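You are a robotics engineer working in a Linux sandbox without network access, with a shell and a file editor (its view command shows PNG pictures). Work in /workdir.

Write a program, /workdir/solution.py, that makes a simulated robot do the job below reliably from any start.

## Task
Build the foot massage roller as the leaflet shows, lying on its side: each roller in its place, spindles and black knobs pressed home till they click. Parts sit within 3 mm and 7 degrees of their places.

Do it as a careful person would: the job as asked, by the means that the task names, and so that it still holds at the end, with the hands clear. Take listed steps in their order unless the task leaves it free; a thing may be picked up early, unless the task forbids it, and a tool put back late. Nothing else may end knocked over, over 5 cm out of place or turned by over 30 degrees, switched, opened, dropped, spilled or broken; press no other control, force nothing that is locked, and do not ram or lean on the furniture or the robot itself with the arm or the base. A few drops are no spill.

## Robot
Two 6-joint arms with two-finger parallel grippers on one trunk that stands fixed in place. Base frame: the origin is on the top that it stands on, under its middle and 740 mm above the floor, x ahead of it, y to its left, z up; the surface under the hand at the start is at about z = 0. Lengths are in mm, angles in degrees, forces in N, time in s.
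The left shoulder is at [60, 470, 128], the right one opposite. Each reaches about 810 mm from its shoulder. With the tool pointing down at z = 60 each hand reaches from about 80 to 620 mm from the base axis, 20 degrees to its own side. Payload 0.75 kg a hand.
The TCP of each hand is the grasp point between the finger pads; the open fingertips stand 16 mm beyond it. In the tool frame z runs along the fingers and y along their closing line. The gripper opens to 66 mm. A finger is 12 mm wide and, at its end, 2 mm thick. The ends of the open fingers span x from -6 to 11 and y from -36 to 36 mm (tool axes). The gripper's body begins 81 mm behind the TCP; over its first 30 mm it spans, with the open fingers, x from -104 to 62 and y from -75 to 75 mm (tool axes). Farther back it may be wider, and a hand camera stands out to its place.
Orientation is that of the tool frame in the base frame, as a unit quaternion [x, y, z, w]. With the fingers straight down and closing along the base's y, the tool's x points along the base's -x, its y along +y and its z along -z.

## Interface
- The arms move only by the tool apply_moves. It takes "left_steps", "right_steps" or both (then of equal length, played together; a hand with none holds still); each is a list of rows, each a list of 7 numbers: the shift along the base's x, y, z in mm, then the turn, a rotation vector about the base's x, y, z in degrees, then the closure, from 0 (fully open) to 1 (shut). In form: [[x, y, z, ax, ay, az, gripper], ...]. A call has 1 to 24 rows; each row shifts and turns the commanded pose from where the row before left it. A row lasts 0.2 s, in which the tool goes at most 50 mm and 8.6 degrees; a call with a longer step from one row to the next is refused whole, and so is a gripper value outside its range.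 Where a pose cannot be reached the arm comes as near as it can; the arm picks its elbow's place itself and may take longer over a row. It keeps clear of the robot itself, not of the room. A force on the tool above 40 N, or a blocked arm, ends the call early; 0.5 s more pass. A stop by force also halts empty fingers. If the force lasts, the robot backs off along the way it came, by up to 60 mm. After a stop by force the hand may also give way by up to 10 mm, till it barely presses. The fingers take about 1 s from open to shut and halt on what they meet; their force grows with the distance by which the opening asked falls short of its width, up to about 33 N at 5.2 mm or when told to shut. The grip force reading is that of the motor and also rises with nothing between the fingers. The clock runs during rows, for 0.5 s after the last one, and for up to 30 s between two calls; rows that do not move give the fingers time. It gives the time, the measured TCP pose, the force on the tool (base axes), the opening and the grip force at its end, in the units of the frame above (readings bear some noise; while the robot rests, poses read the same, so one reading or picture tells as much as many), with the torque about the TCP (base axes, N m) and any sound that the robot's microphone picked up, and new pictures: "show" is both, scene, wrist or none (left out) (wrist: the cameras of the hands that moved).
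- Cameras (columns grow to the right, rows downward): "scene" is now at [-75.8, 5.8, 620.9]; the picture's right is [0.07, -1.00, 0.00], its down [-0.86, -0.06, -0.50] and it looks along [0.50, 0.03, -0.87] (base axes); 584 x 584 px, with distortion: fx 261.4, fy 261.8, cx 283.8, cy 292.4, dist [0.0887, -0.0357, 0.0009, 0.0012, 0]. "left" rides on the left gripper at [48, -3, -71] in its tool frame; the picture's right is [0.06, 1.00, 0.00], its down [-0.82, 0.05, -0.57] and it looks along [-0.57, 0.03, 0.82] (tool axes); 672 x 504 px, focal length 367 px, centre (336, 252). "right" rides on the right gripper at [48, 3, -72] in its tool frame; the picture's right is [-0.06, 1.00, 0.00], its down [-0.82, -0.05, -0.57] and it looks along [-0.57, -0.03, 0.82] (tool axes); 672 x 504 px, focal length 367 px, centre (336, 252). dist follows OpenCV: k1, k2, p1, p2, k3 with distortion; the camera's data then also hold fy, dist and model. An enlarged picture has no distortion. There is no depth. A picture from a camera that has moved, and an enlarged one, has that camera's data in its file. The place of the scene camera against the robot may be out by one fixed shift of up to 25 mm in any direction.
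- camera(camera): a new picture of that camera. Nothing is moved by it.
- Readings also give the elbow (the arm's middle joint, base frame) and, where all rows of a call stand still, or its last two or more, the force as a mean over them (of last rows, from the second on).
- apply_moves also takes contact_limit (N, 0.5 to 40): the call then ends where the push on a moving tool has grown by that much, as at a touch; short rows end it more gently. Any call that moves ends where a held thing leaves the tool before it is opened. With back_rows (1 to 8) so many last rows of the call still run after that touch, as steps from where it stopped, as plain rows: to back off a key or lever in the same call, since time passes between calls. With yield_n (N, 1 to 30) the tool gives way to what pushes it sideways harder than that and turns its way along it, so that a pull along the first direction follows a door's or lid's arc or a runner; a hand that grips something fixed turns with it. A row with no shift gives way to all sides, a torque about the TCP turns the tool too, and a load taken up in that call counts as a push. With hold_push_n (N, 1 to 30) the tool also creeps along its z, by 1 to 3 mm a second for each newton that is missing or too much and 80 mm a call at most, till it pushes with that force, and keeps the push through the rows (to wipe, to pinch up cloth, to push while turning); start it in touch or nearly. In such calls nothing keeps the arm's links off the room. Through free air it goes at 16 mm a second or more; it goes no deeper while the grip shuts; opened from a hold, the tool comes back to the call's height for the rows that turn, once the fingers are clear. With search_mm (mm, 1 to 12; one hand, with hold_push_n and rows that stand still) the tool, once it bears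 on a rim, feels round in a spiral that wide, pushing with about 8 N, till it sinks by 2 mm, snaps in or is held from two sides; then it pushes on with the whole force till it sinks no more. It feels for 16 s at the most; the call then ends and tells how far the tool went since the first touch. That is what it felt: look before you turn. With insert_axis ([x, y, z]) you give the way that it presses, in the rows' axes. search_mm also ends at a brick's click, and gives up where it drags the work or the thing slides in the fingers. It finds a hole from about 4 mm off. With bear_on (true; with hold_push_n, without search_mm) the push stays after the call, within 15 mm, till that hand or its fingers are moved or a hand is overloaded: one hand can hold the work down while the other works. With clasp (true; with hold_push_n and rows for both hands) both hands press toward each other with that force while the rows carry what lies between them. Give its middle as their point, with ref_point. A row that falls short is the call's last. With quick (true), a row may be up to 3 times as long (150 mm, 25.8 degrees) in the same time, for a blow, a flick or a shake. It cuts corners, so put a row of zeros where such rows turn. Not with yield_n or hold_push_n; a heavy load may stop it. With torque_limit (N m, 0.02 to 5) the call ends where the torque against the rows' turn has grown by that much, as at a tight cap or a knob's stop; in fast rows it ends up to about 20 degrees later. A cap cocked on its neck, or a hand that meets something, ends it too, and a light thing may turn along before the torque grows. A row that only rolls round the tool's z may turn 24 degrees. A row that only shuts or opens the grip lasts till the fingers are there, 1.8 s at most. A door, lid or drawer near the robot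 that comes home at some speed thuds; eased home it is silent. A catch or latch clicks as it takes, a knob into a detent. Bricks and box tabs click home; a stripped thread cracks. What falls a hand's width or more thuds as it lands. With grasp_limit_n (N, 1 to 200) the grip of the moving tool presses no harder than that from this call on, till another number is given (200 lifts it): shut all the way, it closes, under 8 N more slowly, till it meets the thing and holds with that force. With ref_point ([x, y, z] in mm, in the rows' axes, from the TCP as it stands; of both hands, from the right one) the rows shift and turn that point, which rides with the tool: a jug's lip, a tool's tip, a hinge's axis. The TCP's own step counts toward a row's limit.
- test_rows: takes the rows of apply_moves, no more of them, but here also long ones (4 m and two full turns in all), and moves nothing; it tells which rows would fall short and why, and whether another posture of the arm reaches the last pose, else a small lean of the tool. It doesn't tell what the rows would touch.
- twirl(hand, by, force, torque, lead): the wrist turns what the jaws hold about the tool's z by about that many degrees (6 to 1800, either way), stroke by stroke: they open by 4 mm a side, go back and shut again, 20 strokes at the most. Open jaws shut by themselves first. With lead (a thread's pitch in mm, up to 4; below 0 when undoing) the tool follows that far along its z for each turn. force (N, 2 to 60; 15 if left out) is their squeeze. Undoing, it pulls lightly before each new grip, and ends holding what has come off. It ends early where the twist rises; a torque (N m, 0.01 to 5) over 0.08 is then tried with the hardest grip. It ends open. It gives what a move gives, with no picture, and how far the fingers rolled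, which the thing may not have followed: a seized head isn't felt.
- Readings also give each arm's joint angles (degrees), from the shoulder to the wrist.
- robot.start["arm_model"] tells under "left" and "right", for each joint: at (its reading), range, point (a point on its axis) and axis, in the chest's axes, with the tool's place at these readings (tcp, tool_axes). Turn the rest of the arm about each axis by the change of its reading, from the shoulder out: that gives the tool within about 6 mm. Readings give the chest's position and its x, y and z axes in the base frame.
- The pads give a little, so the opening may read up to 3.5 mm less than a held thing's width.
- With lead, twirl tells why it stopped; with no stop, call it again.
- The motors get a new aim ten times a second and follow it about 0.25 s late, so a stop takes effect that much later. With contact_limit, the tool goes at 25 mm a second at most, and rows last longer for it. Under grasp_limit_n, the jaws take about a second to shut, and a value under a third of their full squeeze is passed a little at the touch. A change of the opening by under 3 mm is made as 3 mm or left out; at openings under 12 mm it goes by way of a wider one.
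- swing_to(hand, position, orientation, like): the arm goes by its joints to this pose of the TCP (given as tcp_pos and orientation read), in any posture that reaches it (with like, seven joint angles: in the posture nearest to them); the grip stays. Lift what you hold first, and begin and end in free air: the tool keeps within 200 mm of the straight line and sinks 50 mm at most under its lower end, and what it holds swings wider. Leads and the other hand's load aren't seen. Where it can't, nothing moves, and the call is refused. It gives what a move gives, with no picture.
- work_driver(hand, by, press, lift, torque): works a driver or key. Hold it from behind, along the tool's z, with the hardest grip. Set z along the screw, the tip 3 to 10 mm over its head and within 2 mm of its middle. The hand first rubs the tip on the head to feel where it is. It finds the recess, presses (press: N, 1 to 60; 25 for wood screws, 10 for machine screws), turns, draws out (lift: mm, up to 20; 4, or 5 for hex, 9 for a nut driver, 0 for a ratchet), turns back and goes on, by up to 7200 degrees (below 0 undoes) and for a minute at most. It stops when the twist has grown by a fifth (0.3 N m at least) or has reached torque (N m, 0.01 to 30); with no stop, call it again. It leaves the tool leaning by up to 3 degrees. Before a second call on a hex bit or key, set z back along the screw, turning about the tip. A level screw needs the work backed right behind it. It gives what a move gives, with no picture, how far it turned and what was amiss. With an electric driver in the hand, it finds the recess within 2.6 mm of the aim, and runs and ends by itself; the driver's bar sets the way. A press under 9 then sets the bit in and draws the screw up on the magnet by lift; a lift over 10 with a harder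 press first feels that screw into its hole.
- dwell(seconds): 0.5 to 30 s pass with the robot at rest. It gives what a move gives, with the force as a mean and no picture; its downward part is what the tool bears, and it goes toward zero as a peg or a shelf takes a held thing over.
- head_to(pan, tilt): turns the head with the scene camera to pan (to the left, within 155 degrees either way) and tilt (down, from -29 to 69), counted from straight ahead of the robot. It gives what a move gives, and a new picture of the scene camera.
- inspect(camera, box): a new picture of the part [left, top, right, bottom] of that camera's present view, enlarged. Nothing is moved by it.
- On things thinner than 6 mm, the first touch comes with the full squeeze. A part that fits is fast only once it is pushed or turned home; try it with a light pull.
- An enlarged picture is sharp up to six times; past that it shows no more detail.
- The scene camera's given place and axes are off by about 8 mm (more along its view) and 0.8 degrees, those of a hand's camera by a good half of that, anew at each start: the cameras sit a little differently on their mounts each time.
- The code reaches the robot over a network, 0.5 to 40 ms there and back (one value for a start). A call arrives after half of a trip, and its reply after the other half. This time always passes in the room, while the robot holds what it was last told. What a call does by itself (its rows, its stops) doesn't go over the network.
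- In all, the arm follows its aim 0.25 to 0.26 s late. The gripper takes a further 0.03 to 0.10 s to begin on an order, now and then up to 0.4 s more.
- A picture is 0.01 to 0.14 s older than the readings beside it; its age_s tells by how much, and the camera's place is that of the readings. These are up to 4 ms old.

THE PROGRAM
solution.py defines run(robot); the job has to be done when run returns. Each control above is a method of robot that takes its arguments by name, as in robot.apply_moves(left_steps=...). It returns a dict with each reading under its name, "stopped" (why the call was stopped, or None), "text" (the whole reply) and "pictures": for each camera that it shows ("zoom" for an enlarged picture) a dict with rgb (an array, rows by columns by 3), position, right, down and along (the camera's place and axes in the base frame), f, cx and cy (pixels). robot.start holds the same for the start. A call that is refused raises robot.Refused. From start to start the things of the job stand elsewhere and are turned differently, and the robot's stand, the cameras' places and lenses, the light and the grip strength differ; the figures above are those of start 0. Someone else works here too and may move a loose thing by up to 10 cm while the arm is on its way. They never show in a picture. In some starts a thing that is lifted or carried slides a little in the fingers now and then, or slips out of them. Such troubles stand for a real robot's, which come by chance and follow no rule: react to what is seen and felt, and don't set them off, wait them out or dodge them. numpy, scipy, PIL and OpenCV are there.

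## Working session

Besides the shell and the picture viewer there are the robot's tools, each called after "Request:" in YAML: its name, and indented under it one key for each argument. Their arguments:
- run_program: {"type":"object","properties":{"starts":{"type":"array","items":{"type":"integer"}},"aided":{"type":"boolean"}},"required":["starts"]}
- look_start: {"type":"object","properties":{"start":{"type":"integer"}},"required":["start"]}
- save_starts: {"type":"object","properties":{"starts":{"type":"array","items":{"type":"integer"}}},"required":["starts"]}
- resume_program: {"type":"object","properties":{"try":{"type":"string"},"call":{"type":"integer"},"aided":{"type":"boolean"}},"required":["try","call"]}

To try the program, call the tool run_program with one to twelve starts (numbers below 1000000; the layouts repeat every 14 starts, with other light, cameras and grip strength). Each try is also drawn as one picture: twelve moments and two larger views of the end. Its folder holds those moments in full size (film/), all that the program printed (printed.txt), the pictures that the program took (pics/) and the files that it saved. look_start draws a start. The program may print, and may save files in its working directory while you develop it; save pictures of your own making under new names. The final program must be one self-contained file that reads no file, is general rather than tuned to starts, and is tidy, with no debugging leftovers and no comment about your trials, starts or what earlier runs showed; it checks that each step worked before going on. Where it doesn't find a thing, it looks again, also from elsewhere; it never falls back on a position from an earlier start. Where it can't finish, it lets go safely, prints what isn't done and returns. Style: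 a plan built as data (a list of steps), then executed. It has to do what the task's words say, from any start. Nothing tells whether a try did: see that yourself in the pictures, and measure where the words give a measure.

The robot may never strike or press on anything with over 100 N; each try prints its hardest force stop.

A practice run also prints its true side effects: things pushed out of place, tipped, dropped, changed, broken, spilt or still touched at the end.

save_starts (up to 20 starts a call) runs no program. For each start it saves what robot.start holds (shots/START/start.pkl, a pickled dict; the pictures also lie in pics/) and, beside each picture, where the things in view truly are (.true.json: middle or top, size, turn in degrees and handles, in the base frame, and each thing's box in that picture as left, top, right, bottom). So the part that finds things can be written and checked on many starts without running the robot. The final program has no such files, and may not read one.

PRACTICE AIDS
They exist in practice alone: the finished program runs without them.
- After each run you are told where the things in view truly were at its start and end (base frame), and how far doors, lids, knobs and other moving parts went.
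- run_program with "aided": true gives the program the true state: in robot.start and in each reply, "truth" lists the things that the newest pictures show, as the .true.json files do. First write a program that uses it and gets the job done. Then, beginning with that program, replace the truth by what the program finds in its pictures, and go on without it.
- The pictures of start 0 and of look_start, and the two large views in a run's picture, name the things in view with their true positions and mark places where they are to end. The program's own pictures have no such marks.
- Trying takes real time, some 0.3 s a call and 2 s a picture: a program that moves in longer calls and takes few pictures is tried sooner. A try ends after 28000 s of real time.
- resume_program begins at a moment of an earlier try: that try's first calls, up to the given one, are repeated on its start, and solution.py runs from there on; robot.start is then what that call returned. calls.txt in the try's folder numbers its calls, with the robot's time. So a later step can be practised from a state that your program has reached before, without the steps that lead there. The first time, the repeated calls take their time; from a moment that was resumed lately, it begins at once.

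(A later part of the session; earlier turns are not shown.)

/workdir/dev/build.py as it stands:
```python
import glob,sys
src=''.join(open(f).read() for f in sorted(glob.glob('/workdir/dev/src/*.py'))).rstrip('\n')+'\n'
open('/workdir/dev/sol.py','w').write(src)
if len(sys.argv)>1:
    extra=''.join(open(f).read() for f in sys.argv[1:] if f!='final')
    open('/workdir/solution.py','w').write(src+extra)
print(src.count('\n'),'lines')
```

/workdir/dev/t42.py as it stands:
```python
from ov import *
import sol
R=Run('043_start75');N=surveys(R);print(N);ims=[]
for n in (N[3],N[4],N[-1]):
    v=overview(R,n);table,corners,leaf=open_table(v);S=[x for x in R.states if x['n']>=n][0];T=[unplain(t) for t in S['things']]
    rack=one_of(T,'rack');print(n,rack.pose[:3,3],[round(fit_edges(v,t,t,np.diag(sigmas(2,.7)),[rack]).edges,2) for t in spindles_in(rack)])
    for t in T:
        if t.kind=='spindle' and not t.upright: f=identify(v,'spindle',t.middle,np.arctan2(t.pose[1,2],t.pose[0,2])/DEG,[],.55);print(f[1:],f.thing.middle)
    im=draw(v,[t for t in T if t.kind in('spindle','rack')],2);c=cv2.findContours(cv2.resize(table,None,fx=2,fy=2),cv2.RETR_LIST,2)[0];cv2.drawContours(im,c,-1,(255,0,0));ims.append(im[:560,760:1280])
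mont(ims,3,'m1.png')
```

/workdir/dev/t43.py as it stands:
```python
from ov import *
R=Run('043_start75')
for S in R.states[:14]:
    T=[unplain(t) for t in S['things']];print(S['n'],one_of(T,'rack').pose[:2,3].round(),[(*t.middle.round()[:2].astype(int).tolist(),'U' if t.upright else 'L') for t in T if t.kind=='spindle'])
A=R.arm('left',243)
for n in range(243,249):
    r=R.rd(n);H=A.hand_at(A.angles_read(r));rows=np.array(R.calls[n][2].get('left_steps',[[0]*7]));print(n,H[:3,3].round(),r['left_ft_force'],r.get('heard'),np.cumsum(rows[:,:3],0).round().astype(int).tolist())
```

```bash
cd /workdir/dev; cat src/90_job.py
```

```text
# ---------------------------------------------------------------- the bench

class Bench:
    """The robot and what it knows of the table."""

    def __init__(self, robot, stock):
        self.arms = [Arm(robot, side) for side in ("left", "right")]
        self.scene = SceneCamera(robot)
        self.stock = Counter(stock + ["dark cheek", "rack"])
        self.things, self.leaflet, self.corners = [], np.zeros((0, 3)), None
        self.calibrated = self.room_made = False
        self.latest = None  # the pieces with the one that was last brought, whether or not it got there
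        self.doubt = 0

    @property
    def assembly(self):
        return one_of(self.things, "dark cheek")

    @property
    def pieces(self):
        return self.assembly.pieces[1:] if self.assembly else []

    @pieces.setter
    def pieces(self, pieces):
        self.things = [self.assembly.with_pieces(pieces)] + self.others(self.assembly)

    @property
    def wanted(self):
        """How many things of each kind have to be on the table."""
        return self.stock - Counter([kind for kind, _ in self.pieces] + [arm.load.kind for arm in self.arms if arm.load])

    def others(self, *things):
        return [other for other in self.things if not any(other is thing for thing in things)]

    def terrain(self, things, *skins, floor=0):
        return Terrain([self.leaflet, *skins] + [thing.skin for thing in things], floor if self.calibrated else 150)

    def survey(self):
        """Takes the hands out of the way and finds everything."""
        for arm in self.arms:
            park(arm, self.terrain(self.things))
        view = self.scene.overview()
        table, self.corners, self.leaflet = open_table(view)
        for _ in range(2):
            things = find_things(view, table.copy(), self.things, self.wanted)
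            if self.pieces and not one_of(things, "dark cheek"):
                raise Setback("the dark cheek is not to be seen")
            self.things = things
            if not self.review():
                break

    def review(self):
        """Looks closely at the place of the latest piece, and tells whether the picture sets the record right.

        A spindle that leans in its hole cannot be pressed home, and counts as loose.
        """
        if not self.latest or not self.assembly or any(arm.load for arm in self.arms):
            return False
        *earlier, (kind, place) = self.latest
        view = self.scene.close_up(Thing(kind, self.assembly.pose @ place))
        fit, believed = measure_piece(view, self.assembly.with_pieces(earlier), kind, place), len(self.pieces) > len(earlier)
        leaning = kind == "spindle" and fit.merit > 0.6 and fit.thing.pose[2, 2] < np.cos(2.5 * DEG)
        if fit.share < 0.4 or believed == (not leaning and fit.merit > (0.25 if believed else 0.65)):
            return False
        self.pieces = earlier if believed else self.latest
        self.things += [fit.thing] * bool(leaning)
        return True

    def find(self, kind):
        """The loose things of a kind. Where one is missing, the hands' cameras look for it."""
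        if sum(thing.kind == kind for thing in self.things) < self.wanted[kind]:
            found = look_around(self.arms, self.terrain(self.things, floor=55), self.things, kind, self.scene.pose[:3, 3])
            self.things = self.things + [new for new in found if inset(self.corners, new.middle) > -30
                                         and not any(new.clashes_with(old) for old in self.things)]
        things = [thing for thing in self.things if thing.kind == kind]
        if not things:
            raise Setback(f"no {kind} is to be seen")
        return things

    def calibrate(self):
        cheek, = self.find("dark cheek")
        calibration = Calibration(self.arms, self.scene, [cheek] + self.others(cheek))
        calibration.add(self.scene.overview(), calibration.things)
        calibration.run(self.leaflet)
        self.things, self.calibrated = calibration.things, True

    def leg_for(self, things, goal, later=None, clear=()):
        """The next leg that brings one of the things toward the goal.

        With later, the assembly as it will stand, the thing is only set aside. The skins in clear are kept free.
        """
        choices = Choices(self.arms, things[0].kind, self.doubt)

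        def best(scenery):
            options = [(np.inf, None)]
            for thing in things if later is None else []:
                options.append(choices.direct(self.terrain(scenery(thing)), thing, goal))
            for thing in things if min(cost for cost, _ in options) > RELAY_COST + 2 else []:
                others, future = scenery(thing), [later.skin] if later else []
                spots = free_spots(thing.kind, one_of(others, "rack"), self.terrain(others, *clear), self.corners,
                                   self.doubt)
                options.append(choices.by_relay(self.terrain(others), thing, goal, spots, self.terrain(others, *future)))
            return min(options, key=lambda option: option[0])[1]

        return best(self.others) or self.leg_to_unblock(best(self.fixtures), clear)

    def fixtures(self, moved):
        """The other things that are not to be moved aside."""
        return [thing for thing in self.others(moved) if thing.kind in ("dark cheek", "rack", "spindle")]

    def leg_to_unblock(self, leg, clear):
        """A leg that takes a loose part out of the way of that one."""
        if leg is None or len(clear) > 1:
            raise Setback("no way is found to move the part")
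        load, start, end = hands_of(leg, self.terrain(self.fixtures(leg.thing)))
        room = np.vstack([room_to_take(leg.arm, leg.thing, start, leg.hold), room_to_put(leg.arm, load, end, leg.seat)])
        loose = self.others(leg.thing, *self.fixtures(leg.thing))
        blocker = max(loose, key=lambda thing: Terrain([thing.skin], -99).overlap(room, 8), default=None)
        if blocker is None:
            raise Setback("no way is found to move the part")
        later = leg.thing.at(leg.seat.pose) if leg.thing is self.assembly else self.assembly
        return self.leg_aside(blocker, later, (*clear, room[room[:, 2] < 60] + [0, 0, 20]))

    def leg_aside(self, thing, later, clear=()):
        return self.leg_for([thing], Seat(None, shift(z=170) @ later.pose, 0), later, clear)

    def move(self, leg):
        """Takes a part and seats it; if that fails, once more after a new look at the table."""
        arm, seat, others = leg.arm, leg.seat, self.others(leg.thing)
        try:
            take(arm, self.terrain(others), leg, others)
        except Gone:
            self.things = others if self.doubt else self.things
            raise
        self.things = others
        try:
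            self.place(arm, seat)
        except Setback:
            if not (arm.load and seat.host):
                raise
            self.survey()
            self.place(arm, seat._replace(host=self.find(seat.host.kind)[0]))

    def place(self, arm, seat):
        kind, joins = arm.load.kind, seat.host and seat.host is self.assembly
        if joins:
            self.latest = self.pieces + [(kind, seat.place)]
        for each in self.arms:
            each.clicks = 0
        put(arm, self.terrain(self.things), seat, self.others(seat.host))
        if joins:
            self.pieces = self.latest
        else:
            self.things = self.things + [Thing(kind, seat.pose)]

    def empty_hands(self):
        """Sets aside whatever a hand still holds."""
        for arm in filter(lambda arm: arm.load, self.arms):
            terrain = self.terrain(self.things)
            spots = free_spots(arm.load.kind, one_of(self.things, "rack"), terrain, self.corners)
            with contextlib.suppress(Setback):
                if spots:
                    self.place(arm, min(spots, key=lambda seat: way_to_put(arm, terrain, arm.load, seat)[0]))
            if arm.load:
                set_down(arm, terrain)
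            self.survey()

    def withdraw(self):
        """Leaves the hands empty and clear of the work."""
        for arm in self.arms:
            terrain = self.terrain(self.things)
            with contextlib.suppress(Setback):
                park(arm, terrain)
            if arm.load:
                with contextlib.suppress(Setback):
                    set_down(arm, terrain)
                    park(arm, terrain)


# ---------------------------------------------------------------- the steps

BEST_SITE = np.array([235, 0])  # for the dark cheek, well within reach of both hands


class Calibrate:
    name = "finding the parts"

    def done(self, bench):
        return bench.calibrated

    def attempt(self, bench):
        bench.calibrate()


class MakeRoom:
    """Lays the dark cheek where the hands can work on it, and moves the parts that it would shut in."""
    name = "laying out the parts"

    def done(self, bench):
        return bench.room_made

    def attempt(self, bench):
        bench.find("dark cheek")
        leg = self.leg_to_site(bench) or self.leg_to_open_place(bench)
        if leg:
            bench.move(leg)
        bench.room_made = not leg

    def leg_to_site(self, bench):
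        cheek, lid = bench.assembly, last_mount("pale cheek")
        built, choices = lid.stage(cheek), Choices(bench.arms, lid.kind)
        if min(choices.own_costs + choices.putting(bench.terrain([built]), lid.seat(built))) < 3:
            return None
        choices, fixed = Choices(bench.arms, cheek.kind, bench.doubt), bench.terrain(bench.fixtures(cheek))
        loose = [bench.terrain([thing]) for thing in bench.others(cheek, *bench.fixtures(cheek))]
        taking = choices.taking(fixed, cheek.pose)
        sites = [Seat(None, shift(*BEST_SITE + [x, y]) @ turn("z", np.sign(cheek.pose[1, 0]) * 90 + yaw), 0)
                 for x, y, yaw in grid(span(-30, 60, 15), span(-60, 60, 30), (-15, 0, 15))]

        def cost(site):
            footprint = carry(site.pose, cheek.shape.skin[::23]) * [1, 1, 0]
            in_the_way = sum(terrain.overlap(footprint, 16) > 1 for terrain in loose)
            return 2 * in_the_way + np.linalg.norm(site.pose[:2, 3] - BEST_SITE) / 20 + taking.min()

        _, best = cheapest(list(map(cost, sites)), lambda k: min(taking + choices.putting(fixed, sites[k])) - taking.min())
        return bench.leg_for([cheek], sites[best], clear=(cheek.at(sites[best].pose).skin,))

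    def leg_to_open_place(self, bench):
        cheek, racks = bench.assembly, [thing for thing in bench.things if thing.kind == "rack"]
        for thing in bench.others(cheek, *bench.fixtures(cheek)):
            step, choices = last_mount(thing.kind), Choices(bench.arms, thing.kind)
            built = step.stage(cheek)

            def cost(stage, pose):
                return choices.direct(bench.terrain([stage] + racks), thing.at(pose), step.seat(stage))[0]

            if cost(built, thing.pose) > min(cost(cheek, thing.pose) + 2.5, RELAY_COST + 2):
                leg = bench.leg_aside(thing, built)
                if leg.thing is not thing or cost(built, leg.seat.pose) < cost(built, thing.pose) - 1:
                    return leg
        return None


class Mount:
    """Brings a part to its place on the dark cheek; entry is how far above that place it meets its guide."""

    def __init__(self, kind, name, place, entry):
        self.kind, self.name, self.place, self.entry = kind, name, place, entry

    def stage(self, cheek):
        """The assembly as it stands before this step."""
        return cheek.with_pieces([(step.kind, step.place) for step in MOUNTS[:MOUNTS.index(self)]])

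    def seat(self, assembly):
        return Seat(assembly, self.place, self.entry)

    def done(self, bench):
        return len(bench.pieces) > MOUNTS.index(self)

    def attempt(self, bench):
        seat, parts = self.seat(bench.find("dark cheek")[0]), bench.find(self.kind)
        astray = [part for part in parts if np.linalg.norm(part.pose[:3, 3] - seat.pose[:3, 3]) < 15]
        bench.move(bench.leg_for(astray or parts, seat))


def last_mount(kind):
    return [step for step in MOUNTS if step.kind == kind][-1]


class Press:
    """Presses the part that was just mounted down by its travel, unless it has clicked already."""

    def __init__(self, mount, travel):
        self.mount, self.name, self.home = mount, f"pressing home {mount.name}", shift(z=-travel) @ mount.place

    def done(self, bench):
        return self.mount.done(bench) and np.allclose(bench.pieces[MOUNTS.index(self.mount)][1], self.home)

    def attempt(self, bench):
        if not any(arm.clicks for arm in bench.arms):
            press(bench.arms, bench.terrain(bench.things), bench.assembly, bench.others(bench.assembly))
        bench.pieces, bench.latest = bench.pieces[:-1] + [(self.mount.kind, self.home)], None


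# The rollers on each spindle, from the dark cheek up, as the leaflet shows them.
STACKS = [["ball", "ribbed", "ball"], ["ribbed", "studded", "ribbed"], ["spool", "spool"], ["studded", "ball", "studded"]]
SPINDLE_TOP, SNAP_TRAVEL = 148, 1.5


def build_plan():
    plan, floor = [Calibrate(), MakeRoom()], SHAPES["dark cheek"].height
    for number, (x, y) in reversed(list(enumerate(HOLES, 1))):
        foot = SPINDLE_TOP - SHAPES["spindle"].height + SNAP_TRAVEL
        plan.append(Mount("spindle", f"spindle {number}", shift(x, y, foot), floor - foot))
        plan.append(Press(plan[-1], SNAP_TRAVEL))
    for layer, (number, (x, y)) in itertools.product(range(3), enumerate(HOLES, 1)):
        stack = [f"{look} roller" for look in STACKS[number - 1]]
        if layer < len(stack):
            z = floor + sum(SHAPES[kind].height for kind in stack[:layer])
            plan.append(Mount(stack[layer], f"the {stack[layer]} of layer {layer + 1} on spindle {number}",
                              shift(x, y, z), SPINDLE_TOP - z))
    z = floor + sum(SHAPES[f"{look} roller"].height for look in STACKS[0])
    plan.append(Mount("pale cheek", "the pale cheek", shift(z=z), SPINDLE_TOP - z))
    z += SHAPES["pale cheek"].height + SNAP_TRAVEL
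    for number, (x, y) in enumerate(HOLES, 1):
        plan.append(Mount("knob", f"knob {number}", shift(x, y, z), SPINDLE_TOP - z))
        plan.append(Press(plan[-1], SNAP_TRAVEL))
    return plan


PLAN = build_plan()
MOUNTS = [step for step in PLAN if isinstance(step, Mount)]
MOST_SETBACKS, MOST_ATTEMPTS = 8, 16  # at one step


def carry_out(bench, refusal):
    """Looks at the table and goes on with the first step that is not done, till none is left or one will not work."""
    step, setbacks, attempts = PLAN[0], Counter(), Counter()
    while setbacks[step] < MOST_SETBACKS and attempts[step] < MOST_ATTEMPTS:
        try:
            bench.survey()
            bench.empty_hands()
            step = next((step for step in PLAN if not step.done(bench)), None)
            if step is None:
                return
            attempts[step] += 1
            bench.doubt = setbacks[step]
            step.attempt(bench)
        except (Setback, refusal) as setback:
            print(f"{step.name}: {setback}")
            setbacks[step] += 1


def run(robot):
    bench = Bench(robot, [step.kind for step in MOUNTS])
    carry_out(bench, robot.Refused)
    bench.withdraw()
    left = [step.name for step in PLAN if not step.done(bench)]
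    print("Not done: " + "; ".join(left) if left else "The foot massage roller is built.")
```

```bash
cd /workdir/dev; python3 build.py; python3 t42.py; python3 t43.py | head -14; grep -c "lying \['spindle" ../runs/04[023]_*/trace.txt | grep -v ":0"; cat src/20_views.py
```

```text
2093 lines
[6, 8, 86, 110, 112, 149, 170, 215, 234, 253, 278, 298, 300, 302, 304, 306, 308]
110 [313.88 242.17  -0.07] [np.float64(0.79), np.float64(0.76), np.float64(0.77), np.float64(0.81)]
(np.float64(0.6518798643332232), np.float64(0.6513798411299543), np.float64(1.0), np.float64(0.2781861206732832)) [381.01 307.42   5.  ]
112 [313.89 242.14  -0.07] [np.float64(0.8), np.float64(0.77), np.float64(0.76), np.float64(0.81)]
(np.float64(0.5732696918467816), np.float64(0.6310992643057581), np.float64(1.0), np.float64(0.17702835659115815)) [380.98 307.32   5.  ]
308 [280.73 113.15  -0.04] [np.float64(0.12), np.float64(0.21), np.float64(0.1), np.float64(0.16)]
(np.float64(0.4996477060001465), np.float64(0.6093305609692102), np.float64(1.0), np.float64(0.9252645164441835)) [320.49 100.46   5.  ]
6 [296. 239.] [(314, 303, 'U'), (279, 175, 'U'), (302, 260, 'U'), (291, 218, 'U')]
86 [314. 242.] [(331, 306, 'U'), (296, 179, 'U'), (320, 263, 'U'), (401, 362, 'L')]
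110 [314. 242.] [(382, 306, 'L'), (331, 306, 'U'), (296, 179, 'U'), (320, 264, 'U')]
112 [314. 242.] [(383, 306, 'L'), (331, 306, 'U'), (296, 179, 'U'), (308, 221, 'U')]
150 [314. 242.] [(384, 308, 'L'), (308, 221, 'U'), (296, 178, 'U')]
170 [314. 242.] [(319, 263, 'U'), (384, 307, 'L'), (296, 178, 'U')]
216 [314. 242.] [(383, 306, 'L'), (320, 263, 'U')]
234 [314. 242.] [(320, 263, 'U'), (383, 306, 'L')]
279 [281. 113.] [(360, 107, 'L')]
298 [281. 113.] [(360, 107, 'L')]
300 [281. 113.] [(336, 103, 'L')]
302 [281. 113.] [(336, 103, 'L')]
304 [281. 113.] [(336, 103, 'L')]
306 [281. 113.] [(336, 103, 'L')]
../runs/043_start75/trace.txt:15
../runs/043_start78/trace.txt:1

# ---------------------------------------------------------------- pictures

MAT_COLOUR = np.array([95, 125, 155], np.float32)


def given_pose(picture):
    axes = np.c_[picture["right"], picture["down"], picture["along"]]
    return frame(Rotation.from_matrix(axes).as_matrix(), picture["position"])


def colour_masks(image):
    """How well each pixel fits each of the colours on the table, from 0 to 1."""
    red, green, blue = cv2.split(np.log((image + 6) / (MAT_COLOUR + 6)))
    unlike_mat = np.hypot(red - green, green - blue)
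    hue = np.arctan2(green - blue, red - green) / DEG
    light = image.mean(2) / MAT_COLOUR.mean()

    def hues(low, high):
        return ramp(hue, low - 2, low + 2) * (1 - ramp(hue, high - 2, high + 2))

    greyish = hues(5, 80) * (1 - ramp(unlike_mat, 0.42, 0.5))
    masks = {
        "mat": (1 - ramp(unlike_mat, 0.1, 0.18)) * ramp(light, 0.15, 0.25),
        "red": hues(-5, 28) * ramp(unlike_mat, 0.15, 0.35),
        "dark": hues(27, 48) * ramp(unlike_mat, 0.22, 0.4) * (1 - ramp(light, 1.0, 1.3)),
        "pale": hues(48, 80) * ramp(unlike_mat, 0.25, 0.42) * ramp(light, 0.12, 0.25),
        "brown": hues(38, 65) * ramp(unlike_mat, 0.22, 0.4),
        "green": hues(80, 170) * ramp(unlike_mat, 0.1, 0.2),
        "black": greyish * ramp(unlike_mat, 0.08, 0.18) * (1 - ramp(light, 0.65, 0.9)),
        "white": greyish * ramp(unlike_mat, 0.2, 0.28) * ramp(light, 0.95, 1.15)}
    return {name: mask.astype(np.float32) for name, mask in masks.items()}


def sample(image, pixels, outside=0, method=cv2.INTER_LINEAR):
    if not pixels.size:
        return np.zeros(pixels.shape[:-1] + image.shape[2:])
    table = np.clip(pixels, -9, 9999).astype(np.float32).reshape(len(pixels), -1, 2)
    return cv2.remap(image, table, None, method, borderValue=outside).reshape(pixels.shape[:-1] + image.shape[2:])


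def paint_hull(mask, pixels, value, margin=0):
    hull = cv2.convexHull(np.round(np.clip(pixels, -9999, 9999)).astype(np.int32))
    cv2.fillConvexPoly(mask, hull, value)
    cv2.polylines(mask, [hull], True, value, 2 * margin + 1)


def balanced(rgb):
    """The picture with its exposure and colour cast set right by the table's mat."""
    image = rgb.astype(np.float32)
    pixels = cv2.blur(image, (4, 4))[::4, ::4].reshape(-1, 3)
    bluish = pixels[(pixels[:, 2] > 1.1 * pixels[:, 0] + 3) & (pixels[:, 2] > pixels[:, 1]) & (pixels[:, 1] > 45)]
    return image * (MAT_COLOUR / np.median(bluish, 0) if len(bluish) > 100 else 1)


class Lens:
    """A camera without distortion at some pose; hidden marks the pixels that tell nothing."""

    def __init__(self, picture, pose):
        self.pose, self.focal = pose, picture["f"]
        self.centre = np.array([picture["cx"], picture["cy"]]) - 0.5
        self.hidden = np.zeros(picture["rgb"].shape[:2], np.uint8)

    @property
    def eye(self):
        return self.pose[:3, 3]

    def project(self, points):
        local = (points - self.eye) @ self.pose[:3, :3]
        return local[..., :2] / np.maximum(local[..., 2:], 1e-3) * self.focal + self.centre

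    def pixel_rates(self, points, pivot=np.zeros(3)):
        """How the pixels of the points answer a twist about the pivot."""
        local = (points - self.eye) @ self.pose[:3, :3]
        across = self.pose[:3, :2].T - (local[:, :2] / local[:, 2:])[..., None] * self.pose[:3, 2]
        rates = across * (self.focal / local[:, 2])[:, None, None]
        return np.concatenate([rates, np.cross((points - pivot)[:, None], rates)], 2)

    def at_height(self, pixels, z):
        rays = np.c_[(pixels - self.centre) / self.focal, np.ones(len(pixels))] @ self.pose[:3, :3].T
        return self.eye + rays * (self.eye[2] - z) / np.maximum(-rays[:, 2:], 0.05)

    def pixels_per_mm(self, point):
        return self.focal / max((point - self.eye) @ self.pose[:3, 2], 20)

    def shows(self, points):
        return sample(self.hidden, self.project(points), 1, cv2.INTER_NEAREST) == 0

    def hide_fingers(self, hand, gap):
        levels = [-66, -46, -16, 0]
        for side, pair in itertools.product((1, -1), zip(levels, levels[1:])):
            corners = np.vstack([grid(*finger_section(z, gap)) for z in pair]) * [1, side, 1]
            paint_hull(self.hidden, self.project(carry(hand, corners)), 1, 4)


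class View(Lens):
    """A picture, sorted into colours."""

    def __init__(self, picture, pose):
        super().__init__(picture, pose)
        self.image = cv2.GaussianBlur(balanced(picture["rgb"]), (0, 0), 0.7)
        self.masks = colour_masks(cv2.GaussianBlur(self.image, (0, 0), 0.8))
        self.lens, self.blurred = Lens(picture, pose), {}

    def mask(self, colour, blur):
        """The colour's mask, blurred, and undecided where the picture tells nothing."""
        if (colour, blur) not in self.blurred:
            mask = np.where(self.hidden, np.float32(0.3), self.masks[colour])
            self.blurred[colour, blur] = cv2.GaussianBlur(mask, (0, 0), blur)
        return self.blurred[colour, blur]

    def near_edges(self, blur):
        """One on the picture's edges, fading to zero beside them."""
        if blur not in self.blurred:
            edges = cv2.Canny(np.uint8(np.log(self.image / 40 + 1).clip(0, 2.1) * 120), 10, 24, L2gradient=True)
            distance = cv2.distanceTransform(np.uint8(edges == 0), cv2.DIST_L2, 3)
            self.blurred[blur] = np.where(self.hidden, np.float32(0.4), np.exp(-0.5 * (distance / (1.5 * blur)) ** 2))
        return self.blurred[blur]


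# ---------------------------------------------------------------- fitting a thing to a picture

Outline = namedtuple("Outline", "points normals colours rim")


class Fit(namedtuple("Fit", "thing edges colour share surprise")):
    """A thing as a picture shows it: how well its edges and colours fit, what share of it is in sight,
    and how far it is from where it was expected, in standard deviations."""

    @property
    def match(self):
        return (self.edges + self.colour) / 2

    @property
    def merit(self):
        return self.match * ramp(self.share, 0.08, 0.2)

    @property
    def credit(self):
        """What rival fits are ranked by. Reflections change colours, so the edges count for more."""
        return self.merit + 0.1 * (self.edges - self.colour) - min(0.008 * self.surprise ** 2, 0.15)


def outline_of(thing, view, others, most=450):
    """The thing's edges that nothing stands in front of; rim marks those where its colour ends."""
    solids, parts = thing.solids, []
    for shape, pose in solids:
        points, normals = shape.edges(carry(inverse(pose), view.eye))
        parts.append((carry(pose, points), normals @ pose[:3, :3].T, np.full(len(points), shape.colour)))
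    points, normals, colours = map(np.concatenate, zip(*parts))
    cells = np.c_[view.project(points) / max(1.2 * view.pixels_per_mm(thing.middle), 2), points @ view.pose[:3, 2] / 12]
    some = np.unique(np.floor(cells) @ [1e8, 1e4, 1], return_index=True)[1]
    some = np.random.default_rng(0).permutation(some)
    if len(some) > 2 * most:
        some = some[np.argsort(~view.shows(points[some]), kind="stable")]
    solids, clear = solids + [solid for other in others for solid in other.solids], []
    for batch in np.split(some, range(2 * most, len(some), 2 * most)):
        if not clear or (len(clear) < most / 2 and view.shows(points[batch[:1]])[0]):
            clear += list(batch[~rays_blocked(view.eye, points[batch] + 0.3 * normals[batch], solids, -1.5)])
    points, normals, colours = points[clear], normals[clear], colours[clear]
    rim = np.ones(len(points), bool)
    for colour in set(colours):
        own = colours == colour
        alike = [solid for solid in solids if solid[0].colour == colour]
        rim[own] = ~rays_blocked(view.eye, points[own] + 2 * normals[own], alike, 300)
    return Outline(points, normals, colours, rim)


def swept(view, points, twists, pivot):
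    """The pixels of the points after each of the twists."""
    rotations = Rotation.from_rotvec(twists[:, 3:]).as_matrix().transpose(0, 2, 1)
    return view.project((points - pivot) @ rotations + pivot + twists[:, None, :3])


def colour_scores(view, outline, twists, pivot, blur):
    """For each twist of an outline: is there its colour inside it, and none outside?"""
    reach = max(2 * blur / view.pixels_per_mm(pivot), 1.2)
    chosen = np.flatnonzero(outline.rim)[:120]
    scores = np.zeros(len(twists))
    for colour in set(outline.colours[chosen]):
        own = chosen[outline.colours[chosen] == colour]
        for offset, weight in ((-min(reach, 4), 1), (reach, -0.6)):
            pixels = swept(view, outline.points[own] + offset * outline.normals[own], twists, pivot)
            scores += weight * sample(view.mask(colour, blur), pixels, 0.3).sum(1)
    return scores / max(len(chosen), 1)


def search(view, thing, spread, others, tries=300, seed=0):
    """Finds the thing roughly, by colours and edges. The columns of spread are twists of one standard deviation."""
    random = np.random.default_rng(seed)
    outline, pivot = outline_of(thing, view, others, 200), thing.middle
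    if not outline.rim.any():
        return thing
    rates = view.pixel_rates(outline.points[:40], pivot) @ spread
    best, scatter = np.zeros(spread.shape[1]), np.eye(spread.shape[1])
    for _ in range(12):
        width = np.sqrt(np.median(((rates @ scatter) ** 2).sum((1, 2))))
        if width < 1.5:
            break
        samples = np.vstack([best, best + random.standard_normal((tries, len(best))) @ scatter.T])
        twists, blur = samples @ spread.T, 2 ** int(np.clip(np.log2(width / 3), 0, 3))
        scores = colour_scores(view, outline, twists, pivot, blur) - 0.004 * (samples ** 2).sum(1)
        scores += 0.7 * sample(view.near_edges(blur), swept(view, outline.points[:120], twists, pivot), 0.4).mean(1)
        leaders = samples[np.argsort(-scores)[:20]]
        best = leaders[0]
        scatter = np.linalg.cholesky(0.6 * np.cov(leaders.T) + 0.1 * scatter @ scatter.T)
    return thing.at(screw(spread @ best, pivot) @ thing.pose)


def nearest_edges(view, outline, reach):
    """Looks across the outline for edges: their distance in pixels, their strength, and the normals."""
    pixels = view.project(outline.points)
    normals = unit(view.project(outline.points + 0.1 * outline.normals) - pixels)
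    steps = np.arange(-2 * reach - 3, 2 * reach + 4) / 2
    lines = pixels[:, None] + steps[:, None] * normals[:, None]
    along = normals[:, None, ::-1] * [1, -1]
    profile = sum(sample(view.image, lines + k * along) for k in (-1.5, 0, 1.5)) / 3
    slope = np.linalg.norm(profile[:, 2:] - profile[:, :-2], axis=2)
    level = np.linalg.norm(profile[:, 1:-1], axis=2) + 40
    peak = (slope[:, 1:-1] >= slope[:, :-2]) & (slope[:, 1:-1] > slope[:, 2:])
    contrast = slope[:, 1:-1] / level[:, 1:-1] * peak
    index = np.argmax(np.sqrt(contrast) * np.exp(-0.5 * (steps[2:-2] / reach) ** 2), 1)
    rows = np.arange(len(pixels))
    before, top, after = (slope[rows, index + k] for k in range(3))
    distance = steps[index + 2] + np.clip(0.25 * (after - before) / (2 * top - before - after + 1e-6), -0.5, 0.5)
    return distance, ramp(contrast[rows, index], 0.008, 0.035), normals


def fit_edges(view, thing, expected, spread, others):
    """Draws the thing's outline onto the picture's edges, held loosely to the expected pose."""
    pivot = expected.middle
    state = np.linalg.lstsq(spread, twist_between(expected.pose @ shift(*thing.shape.middle),
                                                  thing.pose @ shift(*thing.shape.middle)), rcond=None)[0]
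    fine = max(0.7, 0.25 * view.pixels_per_mm(pivot))
    for reach, renew in ((5, True), (4, False), (3, True), (3, False), (2, False), (2, False)):
        moved = expected.at(screw(spread @ state, pivot) @ expected.pose)
        if renew:
            whole, start = outline_of(moved, view, others), moved.pose
        motion = moved.pose @ inverse(start)
        outline = whole._replace(points=carry(motion, whole.points))
        shown = view.shows(outline.points)
        outline = Outline(*(field[shown] for field in outline))
        if shown.sum() < 15:
            return Fit(expected, 0.0, 0.0, 0.0, 0.0)
        distance, strength, normals = nearest_edges(view, outline, int(round(reach * max(fine, 1))))
        rates = np.einsum("ni,nij->nj", normals, view.pixel_rates(outline.points, moved.middle)) @ spread
        step = np.zeros(len(state))
        for scale in np.array([2, 1, 0.5, 0.5]) * reach * fine / 2:
            weights = strength / (1 + ((distance - rates @ step) / scale) ** 2) ** 2 / (2 * fine) ** 2
            information = rates.T @ (rates * weights[:, None]) + np.eye(len(state))
            step = np.linalg.solve(information, rates.T @ (weights * distance) - state)
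        state = state + step
    edges = np.mean(strength * np.exp(-0.5 * ((distance - rates @ step) / (1.3 * fine)) ** 2))
    colour = colour_scores(view, outline, np.zeros((1, 6)), moved.middle, 1)[0]
    share = shown.sum() / min(len(shown), 300)
    return Fit(expected.at(screw(spread @ state, pivot) @ expected.pose), edges, colour, share, np.linalg.norm(state))


def track(view, thing, spread, others=(), searches=1, widening=1):
    """The best fit of a thing that is about where it is expected; if that is poor, the search is widened."""
    guesses = [search(view, thing, spread, others, 300 * searches, seed) for seed in range(searches)]
    fits = [fit_edges(view, guess, thing, spread, others) for guess in guesses + [thing] * (searches > 1)]
    for seed in range(2 * (widening > 1 and max(fit.merit for fit in fits) < 0.75)):
        guess = search(view, thing, widening * spread, others, 2000, seed)
        fits.append(fit_edges(view, guess, thing, widening * spread, others))
        fits[-1] = fits[-1]._replace(surprise=1 + widening * fits[-1].surprise)
    return max(fits, key=lambda fit: fit.credit)


def on_table(mm, degrees):
    return np.diag(sigmas([mm, mm, 0.3], [0.15, 0.15, degrees]))
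```

View /workdir/dev/m1.png

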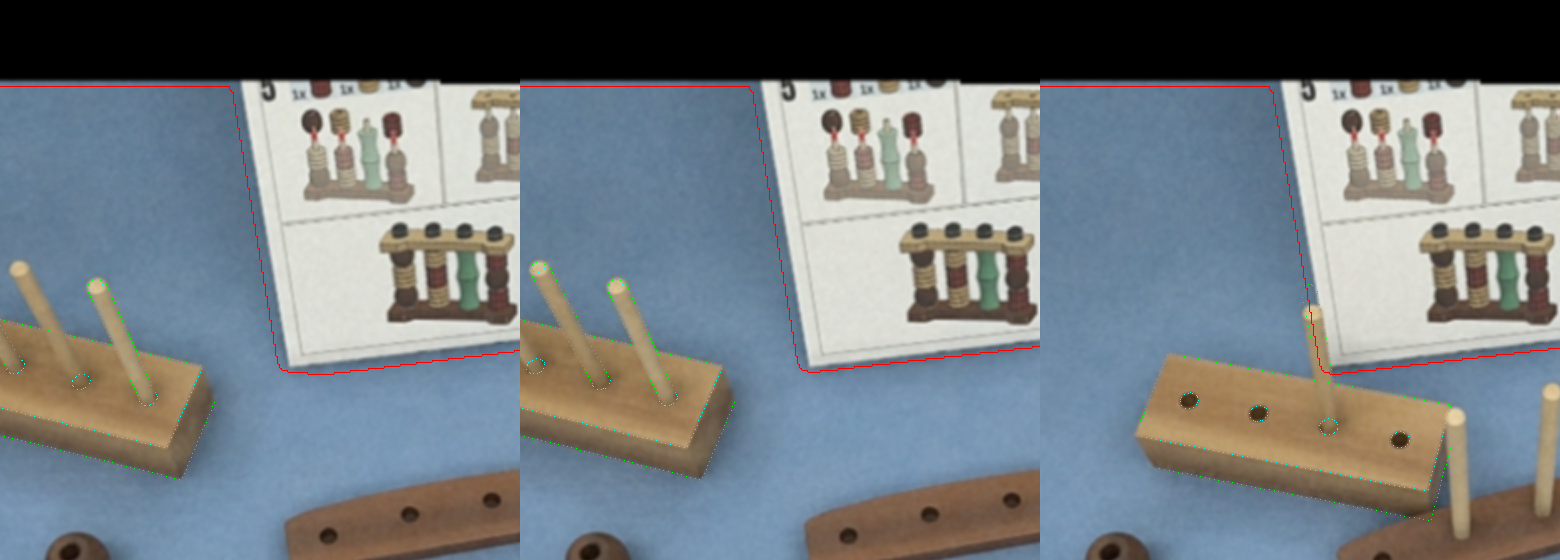

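```bash
cd /workdir/dev; cat src/60_calibration.py; cat exp/trace.py | head -120; grep -n "lying \['spindle" -B3 -A3 ../runs/043_start78/trace.txt | cut -c1-200
```

```text
# ---------------------------------------------------------------- bringing arms and cameras into one frame

Sight = namedtuple("Sight", "arm angles lens owners marks pixels")
SCENE_ERRORS = sigmas(15, 0.8)
PLACE_ERRORS = np.array([30, 30, 10 * DEG])


class Calibration:
    """Finds the errors of the arms and cameras from how they all see the bores and tops of the parts."""

    def __init__(self, arms, scene, things):
        self.arms, self.scene, self.surveyed = arms, scene, list(things)
        self.things, self.sights = list(things), []
        self.priors = np.r_[ARM_ERRORS, ARM_ERRORS, SCENE_ERRORS, np.tile(PLACE_ERRORS, len(things))]
        self.state, self.covariance = np.zeros(len(self.priors)), np.diag(self.priors ** 2)
        count = len(ARM_ERRORS)
        self.slots = {arms[0]: slice(0, count), arms[1]: slice(count, 2 * count), None: slice(2 * count, 2 * count + 6)}
        self.places = 2 * count + 6 + np.arange(3 * len(things)).reshape(-1, 3)

    def marks_in_sight(self, lens, thing):
        points = carry(thing.pose, thing.shape.marks)
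        steep = unit(lens.eye - points)[:, 2] > 0.55
        return lens.shows(points) & steep & thing.upright & (thing.kind != "knob")

    def add(self, view, things, arm=None):
        """Notes where a picture shows the things; tells whether that were enough."""
        owners, marks, pixels = [], [], []
        for index, thing in enumerate(things):
            if self.marks_in_sight(view, thing).any():
                others = things[:index] + things[index + 1:]
                fit = track(view, thing, np.diag(sigmas([2, 2, 2 if arm else 12], 1)), others)
                points = carry(fit.thing.pose, thing.shape.marks)
                shown = self.marks_in_sight(view, fit.thing) & (fit.merit > 0.55) & (fit.share > 0.4)
                shown &= ~rays_blocked(view.eye, points, [solid for other in others for solid in other.solids])
                owners += [index] * shown.sum()
                marks += list(thing.shape.marks[shown])
                pixels += list(view.project(points[shown]))
        if len(set(owners)) < 2 or len(owners) < 4:
            return False
        self.sights.append(Sight(arm, arm and arm.angles, view.lens, np.array(owners), np.array(marks), np.array(pixels)))
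        self.adjust()
        return True

    def misses(self, sight):
        """How far each mark of a sight is from where it is expected, and how that answers the errors."""
        arm, lens = sight.arm, sight.lens
        lens.pose = arm.hand_at(sight.angles) @ arm.camera_on_hand if arm else self.scene.pose
        points = np.array([carry(self.things[i].pose, mark) for i, mark in zip(sight.owners, sight.marks)])
        rates = np.zeros((len(points), 2, len(self.state)))
        rates[..., self.slots[arm]] = -(lens.pixel_rates(points) @ arm.camera_rates(sight.angles) if arm
                                        else lens.pixel_rates(points, lens.eye))
        pivots = np.array([self.things[i].middle for i in sight.owners])
        for row, own, index in zip(rates, lens.pixel_rates(points, pivots), sight.owners):
            row[:, self.places[index]] = own[:, [0, 1, 5]]
        return sight.pixels - lens.project(points), rates

    def adjust(self):
        for tolerance in (100, 20, 5, 2, 1, 1):
            misses, rates = map(np.concatenate, zip(*map(self.misses, self.sights)))
            weights = np.repeat(1 / (1 + (misses ** 2).sum(1) / tolerance ** 2), 2) / 0.5 ** 2
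            rates = rates.reshape(len(weights), -1)
            self.covariance = np.linalg.inv(rates.T @ (rates * weights[:, None]) + np.diag(self.priors ** -2))
            self.state = self.state + self.covariance @ (rates.T @ (weights * misses.ravel()) - self.state / self.priors ** 2)
            for arm in self.arms:
                arm.errors = self.state[self.slots[arm]]
            self.scene.error = self.state[self.slots[None]]
            self.things = [thing.at(screw(np.r_[x, y, 0, 0, 0, angle], thing.middle) @ thing.pose)
                           for thing, (x, y, angle) in zip(self.surveyed, self.state[self.places])]

    def doubt(self, arm, angles, pivot):
        """The covariance of the twist, about the pivot, between the arm's camera and the dark cheek."""
        rates = np.zeros((6, len(self.state)))
        rates[:, self.slots[arm]] = about(arm.camera_rates(angles), np.zeros(3), pivot)
        rates[:, self.places[0]] = -about(np.eye(6)[:, [0, 1, 5]], self.things[0].middle, pivot)
        return rates @ self.covariance @ rates.T + np.diag(sigmas(1, 0.15) ** 2)

    def look(self, arm):
        view = arm.look()
        near = [thing for thing in self.things if np.linalg.norm(thing.middle - view.eye) < 520]
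        if not near:
            return False
        origin = shift(*np.mean([thing.middle for thing in near], 0))
        group = Thing("knob", origin, [(thing.kind, inverse(origin) @ thing.pose) for thing in near])
        spread = 1.3 * np.linalg.cholesky(self.doubt(arm, arm.angles, group.middle))
        group = track(view, search(view, group, spread, (), 4000), spread / 4).thing
        return self.add(view, [thing.at(group.pose @ inverse(origin) @ thing.pose) for thing in self.things], arm)

    def gain(self, arm, lens, hand):
        """How much a picture from that pose of the hand would tell."""
        points = np.vstack([carry(thing.pose, thing.shape.marks)[self.marks_in_sight(lens, thing)] for thing in self.things])
        if len(points) < 6:
            return -np.inf
        rates = lens.pixel_rates(points, points.mean(0)).reshape(-1, 6)
        return np.linalg.slogdet(np.eye(6) + rates.T @ rates @ self.doubt(arm, arm.solve(hand), points.mean(0)))[1]

    def run(self, leaflet, pictures=10):
        random = np.random.default_rng(0)
        targets = [thing.middle for thing in self.things + self.things[:1] * len(self.things)]
        for arm in self.arms:
            taken = 0
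            for _ in range(2 * pictures):
                floor, headroom = (140, 45) if taken < 2 else (40, 30)
                terrain = Terrain([leaflet] + [thing.skin for thing in self.things], floor)
                if go_to_look(arm, terrain, random.choice(targets, 400), self.gain, random, headroom):
                    taken += self.look(arm)
                if taken == pictures:
                    break
            park(arm, terrain)
            if taken < pictures / 2:
                raise Setback(f"the {arm.side} hand's camera does not make out the parts")



import resource,pickle,time,base64,traceback,sys
np.set_printoptions(precision=1,suppress=True,linewidth=220)
_G=globals();NAME={id(v):k for k,v in SHAPES.items()}
def plain(t): return t and (t.kind,t.pose,t.pieces)
def unplain(p): return p and Thing(p[0],p[1],p[2])
class Tap:
    def __init__(s,robot,n=0):
        s.r,s.n,s.t,s.start,s.Refused,s.calls,s.last=robot,n,0,robot.start,robot.Refused,[],robot.start
    def __getattr__(s,name):
        def f(**k):
            r=getattr(s.r,name)(**k);s.n+=1;s.t=r.get('time_s',s.t)
            s.calls.append((s.n,name,k,{a:b for a,b in r.items() if a not in('pictures',)}))
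            if r.get('heard') or r.get('stopped'): log('   !',r.get('heard'),r.get('stopped'))
            return r
        return f
def log(*a):
    print(f"{TAP.n:4d} {TAP.t:5.0f}",*a,file=OUT,flush=True)
FITS=[]
def _wrap(name,before=None,after=None,owner=None):
    f=getattr(owner,name) if owner else _G[name]
    def g(*a,**k):
        if before: before(*a,**k)
        r=f(*a,**k)
        if after: after(r,*a,**k)
        return r
    if owner: setattr(owner,name,g)
    else: _G[name]=g
def tw(a,b):
    d=twist_between(a.pose@shift(*a.shape.middle),b.pose@shift(*b.shape.middle));return f"{d[:3]}{d[3:]/DEG}"
_track=track
def track(view,thing,spread,others=(),searches=1,widening=1):
    r=_track(view,thing,spread,others,searches,widening);who=sys._getframe(1).f_code.co_name
    who=who.replace('fit_held_spindle','measure_load')
    if who in('spot','measure_load','measure_host','measure_piece'):
        log(f"    {who} {thing.kind} e{r.edges:.2f} c{r.colour:.2f} s{r.share:.2f} d{tw(thing,r.thing)}")
        FITS.append(dict(n=TAP.n,who=who,pose=view.pose,f=view.focal,centre=view.centre,hidden=np.packbits(view.hidden>0),thing=plain(thing),fit=plain(r.thing),spread=spread,others=[plain(o) for o in others],score=r[1:]))
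    return r
def _leg(b,leg):
    H=leg.thing.pose@leg.grasp
    log(f"  move {leg.thing.kind} {leg.thing.middle}{'' if leg.thing.upright else ' LYING'} {leg.arm.side} tilt{np.arctan2(-leg.hold[2,0],-leg.hold[2,2])/DEG:.0f} J{leg.arm.solve(H)/DEG} -> {leg.seat.host and leg.seat.host.kind} {leg.seat.pose[:3,3]}")
_wrap('move',_leg,owner=Bench)
def _ml(r,arm,view,others):
    if r.kind=='spindle':
        f=FITS[-1];log(f"      swing {tw(unplain(f['fit']),r)} tip {r.pose[:3,3]}");FITS.append({**f,'fit':plain(r),'score':(2,2,1,0)})
_wrap('measure_load',after=_ml)
_wrap('take',after=lambda r,arm,*a:log(f"   took gap {arm.gap}"))
_wrap('enter',after=lambda r,arm,goal,entry,d:log(f"   enter {r} miss{arm.miss(shift(z=entry)@goal,arm.load.pose[:3,3])/sigmas(1,1)} F{arm.push}"))
_wrap('lower',after=lambda r,arm,goal:log(f"   lowered miss{arm.miss(goal,arm.load.pose[:3,3])/sigmas(1,1)} F{arm.push} J{arm.angles/DEG}"))
_wrap('bottom_out',after=lambda r,arm,goal:log(f"   bottomed miss{arm.miss(goal,arm.load.pose[:3,3])/sigmas(1,1)} F{arm.push}"))
_wrap('settle',after=lambda r,arm,goal,tol,point=(0,0,0),tries=14:log(f"     settled{arm.miss(goal,point)/sigmas(1,1)} F{arm.push}"),owner=Arm)
_wrap('dip',after=lambda r,arm,p,d:log(f"     dip {d:.1f} {carry(arm.hand,p)} F{arm.push}"),owner=Arm)
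_wrap('nudge',after=lambda r,arm,g,p,t,free=True:free or log(f"     wiggle {carry(arm.hand,p)} F{arm.push}"),owner=Arm)
_wrap('bear_down',before=lambda arm,*a,**k:log(f"   bear_down {arm.side} {arm.hand[:3,3]} J{arm.angles/DEG} F{arm.push}"),owner=Arm)
def _state(b):
    nop=lambda p:{k:(v if k!='rgb' else v.shape) for k,v in p.items()}
    return dict(arms=[{**{k:v for k,v in a.__dict__.items() if k not in('robot','picture','load')},'picture':nop(a.picture),'load':plain(a.load)} for a in b.arms],
      scene=dict(error=b.scene.error,given=b.scene.given,whole=nop(b.scene.whole)),things=[plain(t) for t in b.things],
      rest={k:v for k,v in b.__dict__.items() if k not in('arms','scene','things','leaflet')},n=TAP.n)
def _restore(S,robot):
    b=Bench.__new__(Bench);b.arms=[];pic=lambda p:{**p,'rgb':np.zeros(p['rgb'],np.uint8)}
    for d in S['arms']:
        a=Arm.__new__(Arm);a.__dict__.update(d);a.robot=robot;a.picture=pic(d['picture']);a.load=unplain(d['load']);b.arms.append(a)
    b.scene=SceneCamera.__new__(SceneCamera);b.scene.__dict__.update(S['scene']);b.scene.whole=pic(S['scene']['whole']);b.scene.robot=robot
    b.__dict__.update(S['rest']);b.things=[unplain(p) for p in S['things']];b.leaflet=np.zeros((0,3))
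    return b
STATES=[];STOP=None;RESUME=None
class Halt(Exception): pass
def _attempt(step,b):
    STATES.append(_state(b));log(f"STEP {step.name} (cpu {time.process_time():.0f} mem {resource.getrusage(0).ru_maxrss//1024})")
    if STOP and STOP(step,b): raise Halt()
for C in {type(s) for s in PLAN}: _wrap('attempt',_attempt,owner=C)
def _surveyed(r,b):
    have=Counter(t.kind for t in b.things);log(f"  survey {len(b.things)} missing {dict(b.wanted-have)} lying {[t.kind for t in b.things if not t.upright]} cheek {b.assembly and b.assembly.pose[:3,3]} pieces {len(b.pieces)}")
_wrap('survey',after=_surveyed,owner=Bench)
_wrap('look_around',after=lambda r,*a:log(f"  look_around {a[3]} {[(t.middle,t.upright) for t in r]}"))
_wrap('set_down',before=lambda arm,t:log('  SET_DOWN'))
_wrap('review',after=lambda r,b:r and log('  REVIEW changed',len(b.pieces)),owner=Bench)
_init=Setback.__init__
def _sb(s,*a):
    Exception.__init__(s,*a);log('  SETBACK',*a)
Setback.__init__=_sb
_run=run
def run(robot):
    global TAP,OUT
    OUT=open('trace.txt','w');S=RESUME and pickle.loads(base64.b64decode(RESUME));TAP=Tap(robot,S['n'] if S else 0)
    try:
        if S:
            b=_restore(S,TAP);carry_out(b,robot.Refused);b.withdraw();print([s.name for s in PLAN if not s.done(b)])
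        else: _run(TAP)
    except Halt: print('halted')
    except Exception: print(traceback.format_exc());log(traceback.format_exc())
    finally: pickle.dump(dict(calls=TAP.calls,fits=FITS,states=STATES),open('log.pkl','wb'))
1-   6     9   survey 22 missing {} lying [] cheek [251.3  22.8  -0. ] pieces 0
2-   6     9 STEP finding the parts (cpu 1 mem 202)
3:  76   156   survey 22 missing {} lying ['spindle'] cheek [270.8   6.8  -0. ] pieces 0
4-  76   156 STEP laying out the parts (cpu 17 mem 226)
5-  76   156   move knob [201.2 -50.4   9.5] left tilt20 J[-70.6  36.2  78.8 -13.6  54.9  64.9] -> None [379.3  66.6   0. ]
6-  80   183     spot knob e0.85 c0.57 s1.00 d[-0.2 -0.1  0.4][-0.  0.  0.]
```

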